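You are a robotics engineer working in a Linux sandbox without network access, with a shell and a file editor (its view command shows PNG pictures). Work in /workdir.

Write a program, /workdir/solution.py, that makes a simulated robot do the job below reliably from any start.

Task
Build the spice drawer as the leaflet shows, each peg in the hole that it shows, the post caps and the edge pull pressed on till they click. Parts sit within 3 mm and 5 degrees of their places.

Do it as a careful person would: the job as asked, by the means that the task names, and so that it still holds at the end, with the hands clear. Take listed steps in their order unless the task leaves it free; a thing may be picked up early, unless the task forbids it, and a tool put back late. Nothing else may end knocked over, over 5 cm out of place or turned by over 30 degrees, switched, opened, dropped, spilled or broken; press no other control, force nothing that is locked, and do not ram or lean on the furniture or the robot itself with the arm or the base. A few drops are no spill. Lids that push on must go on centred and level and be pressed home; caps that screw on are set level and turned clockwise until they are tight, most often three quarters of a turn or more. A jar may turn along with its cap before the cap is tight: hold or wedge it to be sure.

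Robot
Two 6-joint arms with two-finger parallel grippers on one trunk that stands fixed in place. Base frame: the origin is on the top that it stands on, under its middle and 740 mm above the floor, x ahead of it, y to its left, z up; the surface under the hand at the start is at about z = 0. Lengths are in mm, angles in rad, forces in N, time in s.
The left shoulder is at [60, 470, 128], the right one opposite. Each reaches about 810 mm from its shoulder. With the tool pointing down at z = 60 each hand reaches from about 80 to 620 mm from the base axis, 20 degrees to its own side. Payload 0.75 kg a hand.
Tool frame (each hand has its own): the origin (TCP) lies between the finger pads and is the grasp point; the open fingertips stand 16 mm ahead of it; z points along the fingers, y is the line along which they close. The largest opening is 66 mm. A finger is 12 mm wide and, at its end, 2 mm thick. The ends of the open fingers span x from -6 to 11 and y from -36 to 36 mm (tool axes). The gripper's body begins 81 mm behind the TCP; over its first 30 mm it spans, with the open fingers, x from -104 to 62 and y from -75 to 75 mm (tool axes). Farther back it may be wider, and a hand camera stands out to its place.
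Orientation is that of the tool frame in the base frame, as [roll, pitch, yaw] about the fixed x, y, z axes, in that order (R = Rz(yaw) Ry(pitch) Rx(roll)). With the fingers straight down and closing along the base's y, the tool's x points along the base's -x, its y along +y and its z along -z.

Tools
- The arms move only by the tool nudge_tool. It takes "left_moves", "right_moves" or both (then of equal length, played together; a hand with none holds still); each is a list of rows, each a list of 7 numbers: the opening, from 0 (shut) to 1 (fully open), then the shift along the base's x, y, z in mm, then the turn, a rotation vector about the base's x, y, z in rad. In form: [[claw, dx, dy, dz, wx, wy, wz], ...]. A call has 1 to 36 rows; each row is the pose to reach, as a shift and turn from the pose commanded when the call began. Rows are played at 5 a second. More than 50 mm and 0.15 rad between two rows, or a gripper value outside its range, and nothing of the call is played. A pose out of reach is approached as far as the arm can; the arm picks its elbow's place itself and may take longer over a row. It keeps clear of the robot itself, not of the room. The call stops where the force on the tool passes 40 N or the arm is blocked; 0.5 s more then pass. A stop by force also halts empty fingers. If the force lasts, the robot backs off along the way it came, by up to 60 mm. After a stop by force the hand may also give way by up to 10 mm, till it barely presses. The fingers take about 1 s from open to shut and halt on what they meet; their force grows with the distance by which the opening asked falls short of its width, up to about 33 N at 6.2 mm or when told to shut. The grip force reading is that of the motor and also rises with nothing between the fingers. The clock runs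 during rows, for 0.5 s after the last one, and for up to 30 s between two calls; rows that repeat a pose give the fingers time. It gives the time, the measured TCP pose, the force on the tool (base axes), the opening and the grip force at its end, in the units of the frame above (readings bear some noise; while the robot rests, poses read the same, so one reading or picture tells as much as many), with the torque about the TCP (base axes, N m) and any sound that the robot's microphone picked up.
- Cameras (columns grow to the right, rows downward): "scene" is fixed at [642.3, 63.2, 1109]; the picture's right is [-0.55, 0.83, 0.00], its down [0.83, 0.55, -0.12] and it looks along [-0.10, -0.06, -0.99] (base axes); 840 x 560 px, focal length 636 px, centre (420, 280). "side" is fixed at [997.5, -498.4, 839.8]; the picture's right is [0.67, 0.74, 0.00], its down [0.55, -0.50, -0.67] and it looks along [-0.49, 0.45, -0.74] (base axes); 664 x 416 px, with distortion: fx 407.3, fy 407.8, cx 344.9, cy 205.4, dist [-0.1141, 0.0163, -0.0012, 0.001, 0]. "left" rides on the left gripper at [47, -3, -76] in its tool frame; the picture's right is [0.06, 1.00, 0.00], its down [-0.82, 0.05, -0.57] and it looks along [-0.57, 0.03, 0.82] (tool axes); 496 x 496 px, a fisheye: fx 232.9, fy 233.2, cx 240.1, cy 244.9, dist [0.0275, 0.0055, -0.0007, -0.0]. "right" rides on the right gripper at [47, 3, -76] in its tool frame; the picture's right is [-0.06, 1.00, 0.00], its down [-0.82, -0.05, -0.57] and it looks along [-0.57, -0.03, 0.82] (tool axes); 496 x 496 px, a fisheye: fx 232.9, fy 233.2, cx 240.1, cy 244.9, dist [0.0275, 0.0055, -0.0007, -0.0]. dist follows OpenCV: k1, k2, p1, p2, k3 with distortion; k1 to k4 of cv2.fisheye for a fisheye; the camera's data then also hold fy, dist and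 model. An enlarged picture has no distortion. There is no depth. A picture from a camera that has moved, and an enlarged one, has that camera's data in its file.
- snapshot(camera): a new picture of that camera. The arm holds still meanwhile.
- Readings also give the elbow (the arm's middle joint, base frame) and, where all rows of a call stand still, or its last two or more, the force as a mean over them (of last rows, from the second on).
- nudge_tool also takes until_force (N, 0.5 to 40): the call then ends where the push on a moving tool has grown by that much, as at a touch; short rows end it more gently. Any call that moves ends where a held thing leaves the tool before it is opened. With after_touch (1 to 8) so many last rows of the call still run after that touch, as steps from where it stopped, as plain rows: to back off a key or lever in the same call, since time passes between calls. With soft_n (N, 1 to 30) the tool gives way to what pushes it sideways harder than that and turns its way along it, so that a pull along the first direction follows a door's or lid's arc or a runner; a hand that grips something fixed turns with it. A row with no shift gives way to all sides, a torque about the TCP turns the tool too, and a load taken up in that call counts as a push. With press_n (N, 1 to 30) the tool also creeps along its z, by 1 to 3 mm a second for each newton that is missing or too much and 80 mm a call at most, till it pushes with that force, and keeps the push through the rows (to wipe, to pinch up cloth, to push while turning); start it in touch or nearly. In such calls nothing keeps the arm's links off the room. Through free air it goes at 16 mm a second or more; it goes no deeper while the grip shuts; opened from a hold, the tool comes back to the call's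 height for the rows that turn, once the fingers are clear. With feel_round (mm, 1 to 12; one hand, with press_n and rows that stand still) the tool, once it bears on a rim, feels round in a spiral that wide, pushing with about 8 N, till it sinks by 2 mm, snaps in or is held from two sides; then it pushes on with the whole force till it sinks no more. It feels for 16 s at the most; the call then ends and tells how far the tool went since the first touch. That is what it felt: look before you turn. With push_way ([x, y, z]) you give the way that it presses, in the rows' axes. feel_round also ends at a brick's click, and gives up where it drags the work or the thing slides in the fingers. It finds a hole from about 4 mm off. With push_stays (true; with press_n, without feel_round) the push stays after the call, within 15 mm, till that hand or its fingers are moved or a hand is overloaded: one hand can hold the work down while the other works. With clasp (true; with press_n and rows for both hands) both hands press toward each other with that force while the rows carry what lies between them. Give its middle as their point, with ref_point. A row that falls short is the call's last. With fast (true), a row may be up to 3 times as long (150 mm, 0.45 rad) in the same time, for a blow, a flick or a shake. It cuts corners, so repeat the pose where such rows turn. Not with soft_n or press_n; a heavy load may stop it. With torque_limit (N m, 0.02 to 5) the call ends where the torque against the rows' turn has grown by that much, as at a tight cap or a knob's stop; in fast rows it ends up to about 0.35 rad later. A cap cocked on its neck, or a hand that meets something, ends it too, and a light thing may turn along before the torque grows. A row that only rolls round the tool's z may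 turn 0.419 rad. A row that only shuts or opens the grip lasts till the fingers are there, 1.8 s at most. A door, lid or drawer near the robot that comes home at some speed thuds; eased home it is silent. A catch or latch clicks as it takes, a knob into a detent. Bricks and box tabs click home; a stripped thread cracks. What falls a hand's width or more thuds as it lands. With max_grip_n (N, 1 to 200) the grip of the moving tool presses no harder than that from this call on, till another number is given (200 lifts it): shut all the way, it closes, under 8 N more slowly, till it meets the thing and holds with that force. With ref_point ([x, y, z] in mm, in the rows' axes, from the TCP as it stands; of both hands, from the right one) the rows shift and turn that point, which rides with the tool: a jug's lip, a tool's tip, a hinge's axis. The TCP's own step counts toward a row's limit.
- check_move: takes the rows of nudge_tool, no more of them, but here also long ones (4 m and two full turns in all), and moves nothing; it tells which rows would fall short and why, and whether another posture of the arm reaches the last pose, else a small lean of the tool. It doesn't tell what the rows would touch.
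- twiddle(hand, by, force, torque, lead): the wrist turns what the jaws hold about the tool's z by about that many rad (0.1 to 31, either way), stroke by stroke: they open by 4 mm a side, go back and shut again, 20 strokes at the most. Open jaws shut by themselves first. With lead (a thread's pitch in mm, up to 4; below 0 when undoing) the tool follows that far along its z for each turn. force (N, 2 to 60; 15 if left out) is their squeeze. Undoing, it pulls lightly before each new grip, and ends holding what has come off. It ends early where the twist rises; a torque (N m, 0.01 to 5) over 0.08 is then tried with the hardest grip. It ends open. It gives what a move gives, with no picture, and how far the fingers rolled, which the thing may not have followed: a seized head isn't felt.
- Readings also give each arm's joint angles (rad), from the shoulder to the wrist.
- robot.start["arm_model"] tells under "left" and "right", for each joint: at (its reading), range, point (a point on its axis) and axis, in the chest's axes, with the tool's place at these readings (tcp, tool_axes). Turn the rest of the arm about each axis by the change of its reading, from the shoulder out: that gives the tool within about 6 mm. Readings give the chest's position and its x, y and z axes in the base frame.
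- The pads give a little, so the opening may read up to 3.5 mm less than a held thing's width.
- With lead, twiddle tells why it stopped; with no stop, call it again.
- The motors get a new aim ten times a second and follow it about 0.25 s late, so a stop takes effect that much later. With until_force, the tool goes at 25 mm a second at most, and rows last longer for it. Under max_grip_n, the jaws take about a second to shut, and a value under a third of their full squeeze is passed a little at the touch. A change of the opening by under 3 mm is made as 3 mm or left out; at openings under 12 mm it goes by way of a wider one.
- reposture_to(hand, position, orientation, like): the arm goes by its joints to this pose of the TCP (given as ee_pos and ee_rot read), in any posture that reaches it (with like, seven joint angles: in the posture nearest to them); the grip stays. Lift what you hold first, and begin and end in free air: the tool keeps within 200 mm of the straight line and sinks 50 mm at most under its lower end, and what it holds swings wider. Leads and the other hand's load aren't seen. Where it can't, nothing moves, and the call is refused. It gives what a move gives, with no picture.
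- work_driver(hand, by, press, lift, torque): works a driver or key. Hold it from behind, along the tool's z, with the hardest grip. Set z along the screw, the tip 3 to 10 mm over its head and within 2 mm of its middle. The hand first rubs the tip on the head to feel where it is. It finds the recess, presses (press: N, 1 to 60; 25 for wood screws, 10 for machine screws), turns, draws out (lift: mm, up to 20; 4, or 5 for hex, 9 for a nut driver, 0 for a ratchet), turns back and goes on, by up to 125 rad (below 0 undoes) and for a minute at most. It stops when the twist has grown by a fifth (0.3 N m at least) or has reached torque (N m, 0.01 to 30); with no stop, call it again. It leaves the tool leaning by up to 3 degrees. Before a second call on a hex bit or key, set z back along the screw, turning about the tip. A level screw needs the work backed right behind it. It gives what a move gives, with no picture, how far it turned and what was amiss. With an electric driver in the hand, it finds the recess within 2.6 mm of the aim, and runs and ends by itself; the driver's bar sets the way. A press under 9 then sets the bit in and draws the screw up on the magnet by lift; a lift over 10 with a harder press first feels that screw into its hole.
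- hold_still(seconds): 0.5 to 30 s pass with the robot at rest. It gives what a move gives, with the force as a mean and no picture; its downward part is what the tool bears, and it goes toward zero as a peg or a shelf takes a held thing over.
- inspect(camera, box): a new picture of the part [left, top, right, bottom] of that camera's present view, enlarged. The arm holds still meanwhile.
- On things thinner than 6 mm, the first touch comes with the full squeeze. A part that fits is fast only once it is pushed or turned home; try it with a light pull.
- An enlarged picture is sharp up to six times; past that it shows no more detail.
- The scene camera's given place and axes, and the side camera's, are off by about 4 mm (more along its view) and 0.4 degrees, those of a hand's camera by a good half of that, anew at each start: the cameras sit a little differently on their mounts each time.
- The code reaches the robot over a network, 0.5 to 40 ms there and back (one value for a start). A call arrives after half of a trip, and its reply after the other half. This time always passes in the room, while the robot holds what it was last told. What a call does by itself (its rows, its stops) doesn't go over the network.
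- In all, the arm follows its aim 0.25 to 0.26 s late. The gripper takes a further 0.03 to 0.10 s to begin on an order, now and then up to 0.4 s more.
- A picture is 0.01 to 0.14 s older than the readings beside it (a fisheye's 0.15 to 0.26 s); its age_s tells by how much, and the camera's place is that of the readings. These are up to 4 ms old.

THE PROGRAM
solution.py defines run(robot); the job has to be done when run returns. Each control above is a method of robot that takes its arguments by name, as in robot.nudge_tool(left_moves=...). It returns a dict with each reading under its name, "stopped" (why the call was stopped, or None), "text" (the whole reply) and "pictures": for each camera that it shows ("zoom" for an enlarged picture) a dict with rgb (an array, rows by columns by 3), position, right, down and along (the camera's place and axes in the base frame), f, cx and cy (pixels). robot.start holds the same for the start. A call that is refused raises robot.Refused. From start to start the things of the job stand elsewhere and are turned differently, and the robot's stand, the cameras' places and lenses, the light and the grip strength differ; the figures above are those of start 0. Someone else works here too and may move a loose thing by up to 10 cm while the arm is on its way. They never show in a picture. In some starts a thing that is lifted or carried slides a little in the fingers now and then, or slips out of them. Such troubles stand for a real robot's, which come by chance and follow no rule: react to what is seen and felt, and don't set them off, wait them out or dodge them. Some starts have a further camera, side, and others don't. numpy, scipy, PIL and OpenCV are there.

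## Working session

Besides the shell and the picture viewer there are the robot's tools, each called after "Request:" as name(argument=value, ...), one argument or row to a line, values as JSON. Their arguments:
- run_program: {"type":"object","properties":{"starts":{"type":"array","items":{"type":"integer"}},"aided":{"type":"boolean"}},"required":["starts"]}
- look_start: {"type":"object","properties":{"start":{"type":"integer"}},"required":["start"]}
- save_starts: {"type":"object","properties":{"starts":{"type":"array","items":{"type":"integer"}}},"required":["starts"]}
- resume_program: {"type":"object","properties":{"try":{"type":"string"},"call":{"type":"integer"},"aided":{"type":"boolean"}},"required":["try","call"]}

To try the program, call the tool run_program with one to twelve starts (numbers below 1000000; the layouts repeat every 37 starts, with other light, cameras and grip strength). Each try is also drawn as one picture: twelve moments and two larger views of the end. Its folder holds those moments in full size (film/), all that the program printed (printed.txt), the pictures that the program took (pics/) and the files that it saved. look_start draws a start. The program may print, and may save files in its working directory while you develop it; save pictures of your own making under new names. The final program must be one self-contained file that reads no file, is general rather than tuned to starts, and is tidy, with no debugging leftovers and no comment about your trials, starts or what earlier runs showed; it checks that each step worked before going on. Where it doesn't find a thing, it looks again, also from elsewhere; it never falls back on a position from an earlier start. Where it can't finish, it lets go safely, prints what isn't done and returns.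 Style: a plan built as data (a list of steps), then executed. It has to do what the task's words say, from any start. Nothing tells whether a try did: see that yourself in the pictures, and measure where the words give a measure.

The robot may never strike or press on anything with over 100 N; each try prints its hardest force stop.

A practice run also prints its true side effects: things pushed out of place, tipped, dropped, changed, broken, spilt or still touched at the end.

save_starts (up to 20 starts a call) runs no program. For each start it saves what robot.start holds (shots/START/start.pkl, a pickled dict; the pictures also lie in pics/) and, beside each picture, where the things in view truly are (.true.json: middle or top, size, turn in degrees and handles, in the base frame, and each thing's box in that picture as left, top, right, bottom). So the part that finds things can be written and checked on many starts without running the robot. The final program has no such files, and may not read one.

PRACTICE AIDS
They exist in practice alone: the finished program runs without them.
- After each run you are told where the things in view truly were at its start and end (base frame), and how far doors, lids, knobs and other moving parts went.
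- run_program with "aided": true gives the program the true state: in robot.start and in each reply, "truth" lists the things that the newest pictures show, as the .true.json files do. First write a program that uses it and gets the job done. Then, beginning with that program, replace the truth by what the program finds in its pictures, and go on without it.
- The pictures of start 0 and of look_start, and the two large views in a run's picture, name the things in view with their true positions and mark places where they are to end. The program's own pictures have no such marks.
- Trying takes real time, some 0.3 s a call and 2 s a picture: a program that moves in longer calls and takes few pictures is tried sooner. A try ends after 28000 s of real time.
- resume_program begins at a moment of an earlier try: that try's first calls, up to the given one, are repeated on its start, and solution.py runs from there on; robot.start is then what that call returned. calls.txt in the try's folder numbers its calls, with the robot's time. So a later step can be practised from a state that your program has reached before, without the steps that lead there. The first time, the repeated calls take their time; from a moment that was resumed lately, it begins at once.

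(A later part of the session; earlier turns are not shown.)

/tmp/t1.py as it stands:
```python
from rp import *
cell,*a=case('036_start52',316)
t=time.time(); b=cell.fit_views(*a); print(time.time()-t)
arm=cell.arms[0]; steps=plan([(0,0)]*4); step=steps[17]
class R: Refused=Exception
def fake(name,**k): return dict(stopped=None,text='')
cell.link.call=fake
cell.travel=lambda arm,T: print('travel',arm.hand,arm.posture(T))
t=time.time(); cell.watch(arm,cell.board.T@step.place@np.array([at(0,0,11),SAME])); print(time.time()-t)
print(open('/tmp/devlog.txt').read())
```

```bash
cd /workdir && ls && wc -l src/* && cat bd.sh && cat t1.py
```

```text
__pycache__
b.sh
bd.sh
be.sh
caps.py
caps2.py
crop.py
dev.py
dims.py
e1.py
exp
f.sh
last
lg.sh
mont.py
pics
pk.py
py
rp.py
runs
see.py
shots
solution.py
src
src_027
src_033
src_035
src_036
src_037
start0
sub.py
t.sh
t1.py
v
   259 src/arm.py
    98 src/cam.py
   196 src/carry.py
   252 src/cell.py
    75 src/devhooks.py
   125 src/find.py
   223 src/fit.py
   161 src/geo.py
   126 src/kinds.py
   118 src/main.py
   151 src/plan.py
   210 src/shapes.py
   223 src/survey.py
   480 src/work.py
  2697 total
#!/bin/bash
# dev build: bd.sh RUNFILE [RESUME_PKL] [LAST]
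cd /workdir; { cat src/{geo,cam,shapes,fit,find,kinds,plan,arm,cell,survey,carry,work,main,devhooks}.py; echo "RESUME='$2'; LAST=${3:-99}"; cat exp/$1.py; } > solution.py; python3 -m py_compile solution.py
from rp import *
import time
for f in sorted(glob.glob('runs/038*/cp_00.pkl')):
    cell,extra=restore(None,f); taker=cell.arms[1]; caps=cell.loose(CAP_KIND)
    T=cell.board.T @ at(-30, np.clip(apply(inv(cell.board.T), cell.board.T[:3, 3] * (1, 0, 1))[1], -90, 90), 8.1)
    part,route=find_route(cell,Step(CAP_KIND, inv(cell.board.T) @ T, None, (18,)),caps)
    def sh(route): return '%.1f'%route.cost,*[(g.arm.hand[0],(g.G@PAD_MIDDLE)[:3,3].round().tolist(),'p%.2f'%(np.arccos(-g.G[2,2]))) for g in route.grips]
    out=[f[5:16],T[:2,3],*sh(route)]
    part.put(T)
    poses, room = table_spots(cell, part, taker, CAP_KIND.rests[:1])
    tools = [poses @ tool_pose((0, 0, 10), 0, pitch) for pitch in (0, 0.9)]
    i=np.argmin(sum(np.minimum(reach_cost(taker, tool, LIFT), 20) for tool in tools) - room / 10); T=poses[i]
    part,route=find_route(cell,Step(CAP_KIND, inv(cell.board.T) @ T, None, (18,)),[part])
    print(*out,'|',T[:2,3],round(yaw_of(T)/DEG),'%.0f'%room[i],*sh(route))
```

```bash
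cd /workdir && cat src/*geo* src/*cam* src/*shapes* src/*fit.py
```

```text
import itertools
from dataclasses import dataclass

import cv2
import numpy as np
from scipy.spatial.transform import Rotation

# ---------------------------------------------------------------- poses (4 x 4 matrices; most helpers also take stacks)

UP = np.array([0.0, 0.0, 1.0])
DEG = np.pi / 180
SAME = np.eye(4)


def norm(v):
    return np.linalg.norm(v, axis=-1)


def unit(v):
    return np.asarray(v, float) / max(norm(v), 1e-9)


def ramp(value, low, high):
    return np.clip((value - low) / (high - low), 0, 1)


def turn(vector):
    return cv2.Rodrigues(np.asarray(vector, float))[0]


def turn_vector(R):
    return Rotation.from_matrix(R).as_rotvec()


def pose(p=(0, 0, 0), R=np.eye(3)):
    T = np.zeros(np.broadcast_shapes(np.shape(p)[:-1], np.shape(R)[:-2]) + (4, 4))
    T[..., :3, :3], T[..., :3, 3], T[..., 3, 3] = R, p, 1
    return T


def about(axis, angle):
    i, j = (axis + 1) % 3, (axis + 2) % 3
    T = np.tile(SAME, np.shape(angle) + (1, 1))
    T[..., i, i] = T[..., j, j] = np.cos(angle)
    T[..., j, i], T[..., i, j] = np.sin(angle), -np.sin(angle)
    return T


def rot_x(angle):
    return about(0, angle)


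def rot_y(angle):
    return about(1, angle)


def rot_z(angle):
    return about(2, angle)


def at(x, y, z=0.0, degrees=0.0):
    return pose((x, y, z)) @ rot_z(degrees * DEG)


def inv(T):
    R = np.swapaxes(T[..., :3, :3], -1, -2)
    return pose(-(R @ T[..., :3, 3:])[..., 0], R)


def squared_up(T):
    u, _, vt = np.linalg.svd(T[:3, :3])
    return pose(T[:3, 3], u @ vt)


def apply(T, points):
    return np.asarray(points, float) @ T[:3, :3].T + T[:3, 3]


def shifted(T, d):
    return pose(T[..., :3, 3] + d, T[..., :3, :3])


def turned_about(T, point, vector):
    return pose(point) @ pose(R=turn(vector)) @ pose(-np.asarray(point)) @ T


def small_pose(d):
    return pose(d[:3], turn(d[3:]))


def as_vector(T):
    return np.r_[T[:3, 3], turn_vector(T[:3, :3])]


def yaw_of(T):
    return np.arctan2(T[1, 0], T[0, 0])


def gap(A, B):
    """Distance and angle between two poses."""
    return norm(A[:3, 3] - B[:3, 3]), norm(turn_vector(A[:3, :3].T @ B[:3, :3]))


def blend(A, B, s):
    w = turn_vector(B[:3, :3] @ A[:3, :3].T)
    return pose(A[:3, 3] + s * (B[:3, 3] - A[:3, 3]), turn(s * w) @ A[:3, :3])


def tool_pose(point, heading, pitch):
    """The tool at a point, leaning from straight down by pitch so that it points along heading."""
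    return pose(point) @ rot_z(heading) @ rot_y(np.pi - np.asarray(pitch))


# ---------------------------------------------------------------- arm kinematics

SIDE = {"left": 1, "right": -1}
SHOULDER = {hand: np.array([60.0, 470.0 * side, 128.0]) for hand, side in SIDE.items()}
UPPER_ARM, FOREARM, HAND_LENGTH, ELBOW_SET = np.hypot(300, 59.55), 300.0, 199.7, np.arctan2(59.55, 300)
JOINT_LOW = np.array([-3.0, -1.75, 0.25, -3.0, 0.05, -3.0])
JOINT_HIGH = np.array([3.0, 1.2, 3.05, 3.0, 2.15, 3.0])


def arm_frames(shoulder, q):
    """The frames of the six joints; the last is that of the tool."""
    waist = pose(shoulder) @ rot_z(q[..., 0])
    upper = waist @ rot_y(q[..., 1] + ELBOW_SET)
    elbow = upper @ at(0, 0, UPPER_ARM) @ rot_y(q[..., 2] - ELBOW_SET)
    fore = elbow @ at(0, 0, FOREARM) @ rot_z(q[..., 3])
    wrist = fore @ rot_y(q[..., 4])
    return waist, upper, elbow, fore, wrist, wrist @ at(0, 0, HAND_LENGTH) @ rot_z(q[..., 5])


def forward(shoulder, q):
    return arm_frames(shoulder, q)[-1]


def joints(shoulder, T):
    """Joint angles for a tool pose, with the wrist bent downward; a pose too far away gives the straight arm."""
    d = T[..., :3, 3] - HAND_LENGTH * T[..., :3, 2] - shoulder
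    waist = np.arctan2(d[..., 1], d[..., 0])
    bend = np.arccos(np.clip((norm(d) ** 2 - UPPER_ARM ** 2 - FOREARM ** 2) / (2 * UPPER_ARM * FOREARM), -1, 1))
    upper = np.arctan2(norm(d[..., :2]), d[..., 2]) - np.arctan2(FOREARM * np.sin(bend), UPPER_ARM + FOREARM * np.cos(bend))
    W = rot_y(-upper - bend) @ rot_z(-waist) @ T
    return np.stack([waist, upper - ELBOW_SET, bend + ELBOW_SET, np.arctan2(W[..., 1, 2], W[..., 0, 2]),
                     np.arccos(np.clip(W[..., 2, 2], -1, 1)), np.arctan2(W[..., 2, 1], -W[..., 2, 0])], -1)


def awkwardness(q):
    """Grows as a posture nears the straight arm, the straight wrist or a joint's stop; infinite where it is of no use."""
    room = np.stack([q[..., 2] - 0.6, 2.95 - q[..., 2], 1.15 - q[..., 1], q[..., 1] + 1.5, q[..., 4] - 0.3, 2.07 - q[..., 4],
                     (2.4 - np.abs(q[..., 3])) / 3, 2.9 - np.abs(q[..., 5]), 1.9 - np.abs(q[..., 0])], -1)
    cost = (ramp(room, np.array([0.5, 0.3, 0.2, 0.3, 0.5, 0.2, 0.5, 0.3, 0.3]), 0) ** 2 * [4, 2, 1, 1, 2, 1, 2, 1, 1]).sum(-1)
    return np.where(room.min(-1) > 0, cost, np.inf)


def jacobian(q):
    """Shift and turn of the tool, in base axes, for each joint."""
    frames = arm_frames(np.zeros(3), q)
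    tip = frames[-1][:3, 3]
    axes = [F[:3, k] for F, k in zip(frames, (2, 1, 1, 2, 1, 2))]
    return np.array([np.r_[np.cross(a, tip - F[:3, 3]), a] for a, F in zip(axes, frames)]).T


# ---------------------------------------------------------------- pictures

class View:
    """One picture with its lens; T is the pose given for the named camera (x right, y down, z ahead)."""

    def __init__(self, camera, picture):
        self.camera = camera
        self.rgb = np.ascontiguousarray(picture["rgb"][..., :3])
        self.f, self.cx, self.cy = picture["f"], picture["cx"], picture["cy"]
        self.fy = picture.get("fy", self.f)
        self.fisheye = picture.get("model") == "fisheye"
        self.dist = np.asarray(picture["dist"], float) if "dist" in picture else None
        self.T = squared_up(pose(picture["position"], np.array([picture[k] for k in ("right", "down", "along")], float).T))
        self.height, self.width = self.rgb.shape[:2]
        self.cache = {}

    def project(self, X):
        """Pixel indices of points given in the camera's frame."""
        X = np.asarray(X, float)
        if self.fisheye:
            r = np.maximum(np.hypot(X[..., 0], X[..., 1]), 1e-9)
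            a = np.arctan2(r, X[..., 2])
            k = self.dist
            s = a * (1 + a ** 2 * (k[0] + a ** 2 * (k[1] + a ** 2 * (k[2] + a ** 2 * k[3])))) / r
            x, y = X[..., 0] * s, X[..., 1] * s
        else:
            z = np.maximum(X[..., 2], 1e-3)
            x, y = X[..., 0] / z, X[..., 1] / z
            if self.dist is not None:
                k1, k2, p1, p2, k3 = self.dist
                r2 = np.minimum(x * x + y * y, 2.0)
                s = 1 + r2 * (k1 + r2 * (k2 + r2 * k3))
                x, y = x * s + 2 * p1 * x * y + p2 * (r2 + 2 * x * x), y * s + p1 * (r2 + 2 * y * y) + 2 * p2 * x * y
        return np.stack([self.f * x + self.cx - 0.5, self.fy * y + self.cy - 0.5], -1)

    def rays(self, uv):
        """Directions, in the camera's frame, of pixel indices."""
        uv = np.asarray(uv, float)
        x, y = (uv[..., 0] + 0.5 - self.cx) / self.f, (uv[..., 1] + 0.5 - self.cy) / self.fy
        if not self.fisheye:
            return np.stack([x, y, np.ones_like(x)], -1)
        r = np.maximum(np.hypot(x, y), 1e-9)
        a, k = r.copy(), self.dist
        for _ in range(6):
            a = r / (1 + a ** 2 * (k[0] + a ** 2 * (k[1] + a ** 2 * (k[2] + a ** 2 * k[3]))))
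        return np.stack([x / r * np.sin(a), y / r * np.sin(a), np.cos(a)], -1)

    def inside(self, uv, margin=0):
        ok = ((uv[..., 0] >= margin) & (uv[..., 0] <= self.width - 1 - margin)
              & (uv[..., 1] >= margin) & (uv[..., 1] <= self.height - 1 - margin))
        if self.fisheye:
            ok &= np.hypot(uv[..., 0] - self.cx, uv[..., 1] - self.cy) < 1.04 * self.f - margin
        return ok

    def smooth(self, sigma):
        """The picture blurred, on a scale on which steps in dark and in light parts weigh alike."""
        if sigma not in self.cache:
            self.cache[sigma] = cv2.GaussianBlur(np.log(self.rgb.astype(np.float32) + 25), (0, 0), sigma)
        return self.cache[sigma]

    @property
    def tint(self):
        """Red and blue against green, and lightness, all as logarithms."""
        if "tint" not in self.cache:
            light = np.log(cv2.GaussianBlur(self.rgb, (0, 0), 0.8).astype(np.float32) + 4)
            self.cache["tint"] = np.stack([light[..., 0] - light[..., 1], light[..., 2] - light[..., 1], light[..., 1]], -1)
        return self.cache["tint"]

    def on_level(self, camera, uv, z):
        """The point at height z that a pixel shows."""
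        ray = camera[:3, :3] @ self.rays(uv)
        return camera[:3, 3] + ray * (z - camera[2, 3]) / min(ray[2], -1e-6)

    def box_round(self, camera, points, most=6.0):
        """The box to enlarge so as to see the points."""
        uv = self.project(apply(inv(camera), points))
        size = np.array([self.width, self.height], float)
        half = size / 2 * np.clip(1.15 * (np.ptp(uv, axis=0) / size).max(), 1 / most, 1)
        middle = np.clip((uv.min(0) + uv.max(0)) / 2, half, size - half)
        return np.r_[middle - half, middle + half]


def sample(image, uv):
    """Values of an image at pixel indices of any shape."""
    flat = np.asarray(uv, np.float32).reshape(-1, 2)
    count = len(flat)
    flat = np.vstack([flat, np.zeros((-count % 512 or (512 if count == 0 else 0), 2), np.float32)]).reshape(-1, 512, 2)
    out = cv2.remap(image, flat, None, cv2.INTER_LINEAR, borderMode=cv2.BORDER_REPLICATE)
    return out.reshape((-1,) + image.shape[2:])[:count].reshape(np.shape(uv)[:-1] + image.shape[2:])


def plan_view(view, camera, frame, xs, ys, z=0.0):
    """The plane at height z of a frame as a map: rows follow xs, columns follow ys."""
    grid = np.stack(np.broadcast_arrays(xs[:, None], ys[None, :], z), -1)
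    uv = view.project(apply(inv(camera) @ frame, grid))
    return sample(view.rgb, uv), view.inside(uv)


# ---------------------------------------------------------------- shapes

def box(x0, x1, y0, y1, z0, z1):
    return [[min(x0, x1), min(y0, y1), min(z0, z1)], [max(x0, x1), max(y0, y1), max(z0, z1)]]


def square(half, z0, z1, x=0.0, y=0.0):
    return box(x - half, x + half, y - half, y + half, z0, z1)


def corners_of(b):
    return np.array([(x, y, z) for x in np.array(b)[:, 0] for y in np.array(b)[:, 1] for z in np.array(b)[:, 2]])


def around(point, size):
    return np.asarray(point) + corners_of(square(size, -size, size))


class Blocks:
    """Boxes in space, for clearance: their poses (in a stack of n, or stacks of such) and half sizes."""

    def __init__(self, T, half):
        self.T, self.half = T, half

    @classmethod
    def of(cls, boxes, margin=0.0):
        boxes = np.array(boxes, float).reshape(-1, 2, 3)
        return cls(pose(boxes.mean(1)), (boxes[:, 1] - boxes[:, 0]) / 2 + margin)

    @classmethod
    def joined(cls, parts):
        return cls(np.concatenate([p.T for p in parts], -3), np.concatenate([p.half for p in parts]))

    def at(self, T, margin=0.0):
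        return Blocks(T[..., None, :, :] @ self.T, self.half + margin)

    def clearance(self, fixed, most=10.0):
        """For each stack, the least distance to the fixed blocks (a lower bound, counted up to most)."""
        stacks = self.T.reshape((-1, len(self.half), 4, 4))
        least, back, radius = np.full(len(stacks), most), inv(fixed.T), norm(self.half)
        for first in range(0, len(stacks), 200):
            T = stacks[first:first + 200]
            centres = (T[..., :, 3].reshape(-1, 4) @ back[:, :3].reshape(-1, 4).T).reshape(len(T), len(radius), -1, 3)
            k, i, j = np.nonzero(norm(np.maximum(np.abs(centres) - fixed.half, 0)) < radius[:, None] + most)
            R, t, a, b = back[j, :3, :3] @ T[k, i, :3, :3], centres[k, i, j], fixed.half[j], self.half[i]
            A, one, two = np.abs(R), [1, 2, 0], [2, 0, 1]
            faces = np.maximum((np.abs(t) - a - (A * b[:, None]).sum(2)).max(1),
                               (np.abs((R * t[..., None]).sum(1)) - b - (A * a[..., None]).sum(1)).max(1))
            edges = (np.abs(t[:, two, None] * R[:, one] - t[:, one, None] * R[:, two]) - a[:, one, None] * A[:, two]
                     - a[:, two, None] * A[:, one] - b[:, None, one] * A[..., two] - b[:, None, two] * A[..., one] - 1e-3)
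            np.minimum.at(least, first + k, np.maximum(faces, (edges / np.sqrt(1 + 1e-9 - R ** 2)).max((1, 2))))
        return least.reshape(self.T.shape[:-3])


@dataclass
class Edges:
    """Points on edges: their directions and spacing, and how far from the sharp corner a rounded edge shows."""
    points: np.ndarray
    directions: np.ndarray
    spacing: np.ndarray
    inset: np.ndarray


class Shape:
    """A solid of boxes, each with its edges rounded by a radius, and of upright rods (radius, z0, z1),
    with round (x, y, z, r) and square (x, y, z, half) holes. Edges below floor are left out."""

    def __init__(self, boxes=(), rods=(), round_holes=(), square_holes=(), rounding=0.0, spacing=1.0, floor=-np.inf):
        self.boxes, self.rods = np.array(boxes, float).reshape(-1, 2, 3), list(rods)
        self.spacing, self.floor = spacing, floor
        lines = list(self._box_edges(np.broadcast_to(rounding, len(self.boxes))))
        for x, y, z, r in list(round_holes) + [(0, 0, z, r) for r, z0, z1 in rods for z in (z0, z1)]:
            a = np.arange(0, 2 * np.pi, min(spacing / r, 0.4))
            lines.append((np.c_[x + r * np.cos(a), y + r * np.sin(a), z + 0 * a], np.c_[np.cos(a), np.sin(a), 0 * a], UP, 0.0))
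        for (x, y, z, h), R in itertools.product(square_holes, rot_z(np.arange(4) * np.pi / 2)[:, :3, :3]):
            t = np.linspace(-0.8 * h, 0.8 * h, max(5, int(2 * h / spacing)))
            lines.append((np.c_[t, h + 0 * t, 0 * t] @ R.T + [x, y, z], -R[:, 1], UP, 0.0))
        rows = np.vstack([np.hstack([np.broadcast_to(column, line[0].shape) for column in line]) for line in lines])
        rows = rows[rows[:, 2] > floor].reshape(-1, 4, 3)
        self.points, self.faces, self.rounding = rows[:, 0], rows[:, 1:3], rows[:, 3]
        self.directions = np.cross(rows[:, 1], rows[:, 2])
        solids = np.array(list(self.boxes) + [square(r, z0, z1) for r, z0, z1 in rods])
        self.blocks, self.bounds = Blocks.of(solids), np.array([solids.min((0, 1)), solids.max((0, 1))])
        ring = np.exp(1j * np.arange(12) * np.pi / 6)
        self.hulls = [corners_of(b) for b in self.boxes]
        self.hulls += [np.array([(r * p.real, r * p.imag, z) for p in ring for z in (z0, z1)]) for r, z0, z1 in rods]
        self.corners, self.middle = np.vstack(self.hulls), self.bounds.mean(0)
        self.weight = 7e-6 * np.prod(2 * self.blocks.half, 1).sum()

    def contains(self, P):
        inside = ((P[:, None] > self.boxes[:, 0]) & (P[:, None] < self.boxes[:, 1])).all(2).any(1)
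        for r, z0, z1 in self.rods:
            inside |= (np.hypot(P[:, 0], P[:, 1]) < r) & (P[:, 2] > z0) & (P[:, 2] < z1)
        return inside

    def _box_edges(self, roundings):
        """For each edge of each box: its points that stand out, the normals of its two faces, and its radius."""
< truncated lines 359-413 >
...max(0)) / 2

    def edges(self, eye):
        parts = [(T, shape.edges(apply(back, eye))) for shape, T, back in self.members]
        columns = zip(*[(apply(T, e.points), e.directions @ T[:3, :3].T, e.spacing, e.inset @ T[:3, :3].T) for T, e in parts])
        return Edges(*map(np.concatenate, columns))

    def hides(self, eye, P):
        return np.any([shape.hides(apply(back, eye), apply(back, P)) for shape, _, back in self.members], 0)


class Lines:
    """Straight edges that hide nothing."""

    def __init__(self, segments):
        self.points = np.vstack([np.linspace(a, b, int(norm(np.subtract(b, a)) / 0.5)) for a, b in segments])
        self.directions = np.vstack([np.tile(unit(np.subtract(b, a)), (int(norm(np.subtract(b, a)) / 0.5), 1)) for a, b in segments])

    def edges(self, eye):
        return Edges(self.points, self.directions, np.full(len(self.points), 0.5), 0 * self.points)

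    def hides(self, eye, P):
        return np.zeros(len(P), bool)


def panel(length, height, ribs=()):
    return Shape([box(-length / 2, length / 2, -3, 3, 0, height)] + rib_pairs(ribs, 3))


def rib_pairs(places, face):
    return [box(x + d - 2, x + d + 2, face, face + 5, 0.5, RIB_HEIGHT) for x in places for d in (-5.5, 5.5)]


RIB_HEIGHT, POST_HEIGHT, NOTCH_HEIGHT = 52.0, 80.0, 67.5
BOARD_TOP, TRAY_TOP, RACK_TOP = 22.0, 19.0, 9.0
SOCKETS = [(x, y) for x in (-108, 108) for y in (-128, 128)]
HOLES = [(x, y) for x in (-66, -22, 22, 66) for y in (30, 64, 98)]
TRAY_ROW = (-81, -27, 27, 81)
RACK_SLOTS = [(-150, 8.7)] + [(x, 3.6) for x in (-100, -50, 0, 50, 100)]

BOTTOM = Shape([box(-120, 120, -140, 140, -14.8, 0)], round_holes=[(x, y, 0, 4.75) for x, y in HOLES],
               square_holes=[(x, y, 0, 6.3) for x, y in SOCKETS])
TRAY = Shape([box(-135, 135, -110, 110, -14, 0)], round_holes=[(-30, y, 0, 4.75) for y in TRAY_ROW],
             square_holes=[(-100, y, 0, 6.3) for y in TRAY_ROW])
RACK = Shape([box(-175, 125, -110, 110, -9, 0)] + [box(x + s * half, x + s * (half + 8), y - 19.6, y + 19.6, 0, 19.6)
                                                    for x, half in RACK_SLOTS for y in (-75, 75) for s in (-1, 1)])
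LEAFLET = Shape([box(-3, 0, -210, 210, 0, 300)], spacing=2.0)
PEG = Shape(rods=[(8.9, 0, 53.3), (7.35, 53.3, 55), (4.45, -11.2, 0)], spacing=0.5)
POST = Shape([box(-5, 11, -11, 5, 0, 80), box(-11, -5, -11, -3.5, 0, 80), box(-11, -3.5, 3.5, 11, 0, 80), box(3.5, 11, 5, 11, 0, 80),
              square(5.7, -13.7, 0)], spacing=0.5)
CAP = Shape([square(14.25, 0.03, 4), square(14.25, -8.1, -0.03)], rounding=(1.0, 0.4), spacing=0.5)
PULL = Shape([box(x0, x1, -40, 40, z0, z1) for x0, x1, z0, z1 in [(-11.2, 11.17, 0.03, 2.6), (11.23, 29.4, 0.03, 2.6), (-11.2, -8.5, -9.8, -0.03),
                                                                  (8.5, 11.2, -9.8, -0.03), (27, 29.4, -6, -0.03)]], rounding=0.5, spacing=0.5)
FRONT = Shape([box(-116.5, 116.5, -8, 8, 0, NOTCH_HEIGHT), box(-116.5, -41, -8, 8, NOTCH_HEIGHT, 70), box(41, 116.5, -8, 8, NOTCH_HEIGHT, 70),
               box(-122.5, 122.5, -3, 3, 0, 65)] + rib_pairs([0], 8))
BACK, RIBBED, PLAIN = panel(245, 70, [0]), panel(205, 70, [-35, 35]), panel(205, 70)
LONG, SHORT = panel(204, 54, [-37.5, 32.5]), panel(121, 54)


# ---------------------------------------------------------------- fitting shapes to pictures

class Body:
    """A shape or a camera at a pose, which is in the frame of its carrier if it rides with a camera.
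    sigma, if given, frees the pose in a fit: its spread along and about the axes of pivot."""

    def __init__(self, shape, T, sigma=None, used=True, pivot=SAME, carrier=None):
        self.shape, self.T, self.used, self.pivot, self.carrier = shape, squared_up(T), used, squared_up(pivot), carrier
        self.sigma = None if sigma is None else np.r_[sigma[:3], np.array(sigma[3:]) * DEG]
        self.score, self.count, self.spread = 0.0, 0, None

    @property
    def placed(self):
        return self.T if self.carrier is None else self.carrier.T @ self.T

    def moved(self, d):
        return squared_up(self.T @ self.pivot @ small_pose(d) @ inv(self.pivot))

    def offset(self, start):
        return as_vector(inv(start @ self.pivot) @ self.T @ self.pivot)


class Sight:
    """Pictures, each with the body that stands for its camera, and the bodies in them."""

    def __init__(self, views, bodies):
        self.views, self.bodies, self.cameras = views, bodies, list(dict.fromkeys(views.values()))

    @property
    def free(self):
        return [b for b in self.cameras + self.bodies if b.sigma is not None]

    def in_camera(self, body, view):
        return inv(self.views[view].T) @ body.placed

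    def outline(self, body, view, spacing=4.0):
        """The body's edge points that this view should show, and their directions, in the body's frame."""
        C = self.in_camera(body, view)
        edges = body.shape.edges(inv(C)[:3, 3])
        X, D = apply(C, edges.points), edges.directions
        uv = view.project(X)
        along = norm(view.project(X + 0.5 * D @ C[:3, :3].T) - uv) * 2
        keep = view.inside(uv, 4) & (X[:, 2] > 10) & (along * norm(X) > 0.15 * view.f)
        keep &= (np.arange(len(X)) * 0.618034) % 1 < along * edges.spacing / spacing
        P, D, X = (edges.points + edges.inset)[keep], D[keep], X[keep]
        seen = np.ones(len(P), bool)
        for other in self.bodies:
            if seen.any():
                B = inv(self.in_camera(other, view))
                seen[seen] = ~other.shape.hides(B[:3, 3], apply(B, X[seen]))
        return P[seen], D[seen]

    def normals(self, body, view, P, D):
        C = self.in_camera(body, view)
        X = apply(C, P)
        uv = view.project(X)
        t = view.project(X + 0.2 * D @ C[:3, :3].T) - uv
        t /= np.maximum(norm(t)[:, None], 1e-9)
        return X, uv, np.c_[-t[:, 1], t[:, 0]]

    @staticmethod
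    def steps(view, uv, n, reach):
        """For each point the three clearest steps in colour across its edge: offsets in pixels and strengths."""
        s = np.arange(-reach - 2, reach + 2.1, 0.5 if reach < 5 else 1.0)
        t = np.c_[n[:, 1], -n[:, 0]]
        spots = uv[:, None, None] + s[None, :, None, None] * n[:, None, None] + np.array([-2, 0, 2])[None, None, :, None] * t[:, None, None]
        profile = sample(view.smooth(0.9), spots).mean(2)
        k = int(round(1 / (s[1] - s[0])))
        g = np.linalg.norm(profile[:, 2 * k:] - profile[:, :-2 * k], axis=2)
        a, b, c = g[:, :-2], g[:, 1:-1], g[:, 2:]
        peak = np.where((b > a) & (b >= c), b, 0)
        place = s[k + 1:-k - 1] + (s[1] - s[0]) * 0.5 * (a - c) / np.minimum(a - 2 * b + c, -1e-9) * (peak > 0)
        best = np.argsort(-peak, 1)[:, :3]
        return np.take_along_axis(place, best, 1), np.take_along_axis(peak, best, 1)

    def matches(self, reach):
        """For each used body in each view: its edge points, their pixels and normals, and the steps near them."""
        for body, view in itertools.product([b for b in self.bodies if b.used], self.views):
            P, D = self.outline(body, view)
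            if len(P):
                _, uv, n = self.normals(body, view, P, D)
                yield (body, view, P, uv, n) + self.steps(view, uv, n, reach)

    def refine(self, reaches=(10, 6, 3, 2), starts=None):
        """Moves the free poses till the edges lie on the steps in the pictures; gives the share that does."""
        free = self.free
        starts = starts or [b.T.copy() for b in free]
        slot = {b: slice(6 * i, 6 * i + 6) for i, b in enumerate(free)}
        prior = np.concatenate([1 / b.sigma ** 2 for b in free])
        for reach in reaches:
            matches = list(self.matches(reach))
            for width in (0.6 * reach, 0.45 * reach, 0.35 * reach):
                H = np.diag(prior)
                g = -prior * np.concatenate([b.offset(s) for b, s in zip(free, starts)])
                for body, view, P, uv, n, place, strength in matches:
                    X = apply(self.in_camera(body, view), P)
                    now = view.project(X)
                    miss = place - ((now - uv) * n).sum(1)[:, None]
                    like = ramp(strength, FAINT, CLEAR) * (1 + np.minimum(strength, 0.3)) / (1 + (miss / width) ** 2) ** 2
                    pick = like.argmax(1)[:, None]
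                    w, r = np.take_along_axis(like, pick, 1)[:, 0], np.take_along_axis(miss, pick, 1)[:, 0]
                    G = np.stack([((view.project(X + 0.05 * e) - now) * n).sum(1) / 0.05 for e in np.eye(3)], 1)
                    w /= (PIXEL_NOISE ** 2 + (SHAPE_NOISE * norm(G)) ** 2) * (3 + len(P) / INDEPENDENT_EDGES)
                    J = np.zeros((len(P), len(prior)))
                    for mover, sign in ((body, 1), (body.carrier, 1), (self.views[view], -1)):
                        if mover in slot:
                            F = self.in_camera(mover, view) @ mover.pivot
                            A = sign * G @ F[:3, :3]
                            J[:, slot[mover]] += np.c_[A, np.cross(apply(inv(F), X), A)]
                    H += (J.T * w) @ J
                    g += (J.T * w) @ r
                step = np.linalg.solve(H, g)
                for b in free:
                    b.T = b.moved(step[slot[b]])
        for b in free:
            b.spread = np.linalg.inv(H)[slot[b], slot[b]]
        return self.rate()

    def rate(self):
        """Gives each body the share of its edge points that lie on a step, and returns that share over all.
        Cameras that show a fair number of points count alike."""
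        tally = np.zeros((len(self.bodies), len(self.cameras), 2))
        for body, view, P, _, _, place, strength in self.matches(3):
            hits = (ramp(strength, FAINT, CLEAR) * np.exp(-(place / 1.5) ** 2)).max(1)
            tally[self.bodies.index(body), self.cameras.index(self.views[view])] += hits.sum(), len(P)

        def share(hits, counts):
            return (hits / np.maximum(counts, 100)).sum() / max(np.minimum(counts / 100, 1).sum(), 1e-9)

        for body, (hits, counts) in zip(self.bodies, tally.transpose(0, 2, 1)):
            body.score, body.count = share(hits, counts), counts.sum()
        return share(*tally.sum(0).T)

    def search(self, mover, offsets, view, bodies, slack=2, keep=3):
        """The few poses of mover, out of many offsets from its pose, at which the bodies' edges lie best on the picture's."""
        X, bins = [], []
        for body in bodies:
            P, D = self.outline(body, view, 6.0)
            x, _, n = self.normals(body, view, P, D)
            X.append(x)
            bins.append(np.round(np.arctan2(n[:, 1], n[:, 0]) / (np.pi / 8)).astype(int) % 8)
        X, bins = np.vstack(X), np.concatenate(bins)
        if len(X) < 8:
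            return []
        some = np.linspace(0, len(X) - 1, min(len(X), 260)).astype(int)
        X, bins, maps = X[some], bins[some], edge_maps(view, slack)
        R, t = Rotation.from_rotvec(offsets[:, 3:]).as_matrix(), offsets[:, :3]
        if mover is self.views[view]:
            R, t = R.transpose(0, 2, 1), -np.einsum("nji,nj->ni", R, t)
        F = self.in_camera(mover, view) @ mover.pivot
        Y = apply(inv(F), X)
        score = np.zeros(len(offsets))
        for i in range(0, len(offsets), 1500):
            Z = Y @ R[i:i + 1500].transpose(0, 2, 1) + t[i:i + 1500, None]
            uv = np.round(view.project(apply(F, Z))).astype(int)
            value = maps[bins, np.clip(uv[..., 1], 0, view.height - 1), np.clip(uv[..., 0], 0, view.width - 1)]
            score[i:i + 1500] = np.where(view.inside(uv), value, 0.15).mean(1)
        scale = np.maximum(np.abs(offsets).max(0), 1e-9)
        score *= 1 - 0.08 * ((offsets / scale) ** 2).max(1)
        found, centre = [], view.project(X[::10])
        for i in np.argsort(-score)[:300]:
            flow = view.project(apply(F, Y[::10] @ R[i].T + t[i])) - centre
            if all(np.abs(flow - other).max() > 3 * slack + 2 for _, other in found):
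                found.append((mover.moved(offsets[i]), flow))
                if len(found) == keep:
                    break
        return [T for T, _ in found]

    def best_of(self, mover, poses, reaches=(8, 4, 2)):
        """Refines from each of the poses for mover and keeps the likeliest outcome; gives its share of edges on steps."""
        free = self.free
        starts, best = [b.T.copy() for b in free], None
        for T in poses or [mover.T]:
            for b, s in zip(free, starts):
                b.T = s.copy()
            mover.T = T.copy()
            merit = self.refine(reaches, starts) - 0.02 * sum(np.log1p((b.offset(s) / b.sigma) ** 2).sum() for b, s in zip(free, starts))
            if best is None or merit > best[0]:
                best = merit, [(b.T, b.spread) for b in free]
        for b, (T, spread) in zip(free, best[1]):
            b.T, b.spread = T, spread
        return self.rate()

    def only(self, mover, bodies, poses):
        """As best_of, but freeing the mover alone and going by these bodies alone; its own pose is tried too."""
        everything = self.cameras + self.bodies
        before = [(b.sigma, b.used) for b in everything]
        for b in everything:
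            b.sigma, b.used = b.sigma if b is mover else None, b in bodies
        share = self.best_of(mover, poses + [mover.T], (6, 3, 2))
        for b, state in zip(everything, before):
            b.sigma, b.used = state
        return share


FAINT, CLEAR, PIXEL_NOISE, SHAPE_NOISE, INDEPENDENT_EDGES = 0.02, 0.07, 0.5, 0.12, 10


def edge_maps(view, slack):
    """For eight directions, how clear an edge facing that way is within slack pixels of each pixel."""
    key = ("edges", slack)
    if key not in view.cache:
        image = view.smooth(1.1)
        gx, gy = cv2.Sobel(image, cv2.CV_32F, 1, 0, ksize=1), cv2.Sobel(image, cv2.CV_32F, 0, 1, ksize=1)
        xx, xy, yy = (gx * gx).sum(2), (gx * gy).sum(2), (gy * gy).sum(2)
        disc = cv2.getStructuringElement(cv2.MORPH_ELLIPSE, (2 * slack + 1, 2 * slack + 1))
        maps = []
        for a in np.arange(8) * np.pi / 8:
            c, s = np.float32(np.cos(a)), np.float32(np.sin(a))
            across = np.sqrt(np.maximum(c * c * xx + 2 * c * s * xy + s * s * yy, 0))
            along = np.sqrt(np.maximum(s * s * xx - 2 * c * s * xy + c * c * yy, 0))
            clear = np.clip((across - 2 * along - FAINT) / (1.5 * CLEAR), 0, 1)
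            maps.append(cv2.GaussianBlur(cv2.dilate(clear, disc), (0, 0), 0.4 * slack + 0.3))
        view.cache[key] = np.array(maps)
    return view.cache[key]


def offset_grid(*axes):
    """All offsets on a grid; each axis is 0 or (reach, step), in mm for the first three and degrees for the rest."""
    ticks = [np.zeros(1) if a == 0 else np.arange(-np.ceil(a[0] / a[1]), np.ceil(a[0] / a[1]) + 0.5) * a[1] for a in axes]
    return np.stack(np.meshgrid(*ticks), -1).reshape(-1, 6) * [1, 1, 1, DEG, DEG, DEG]
```

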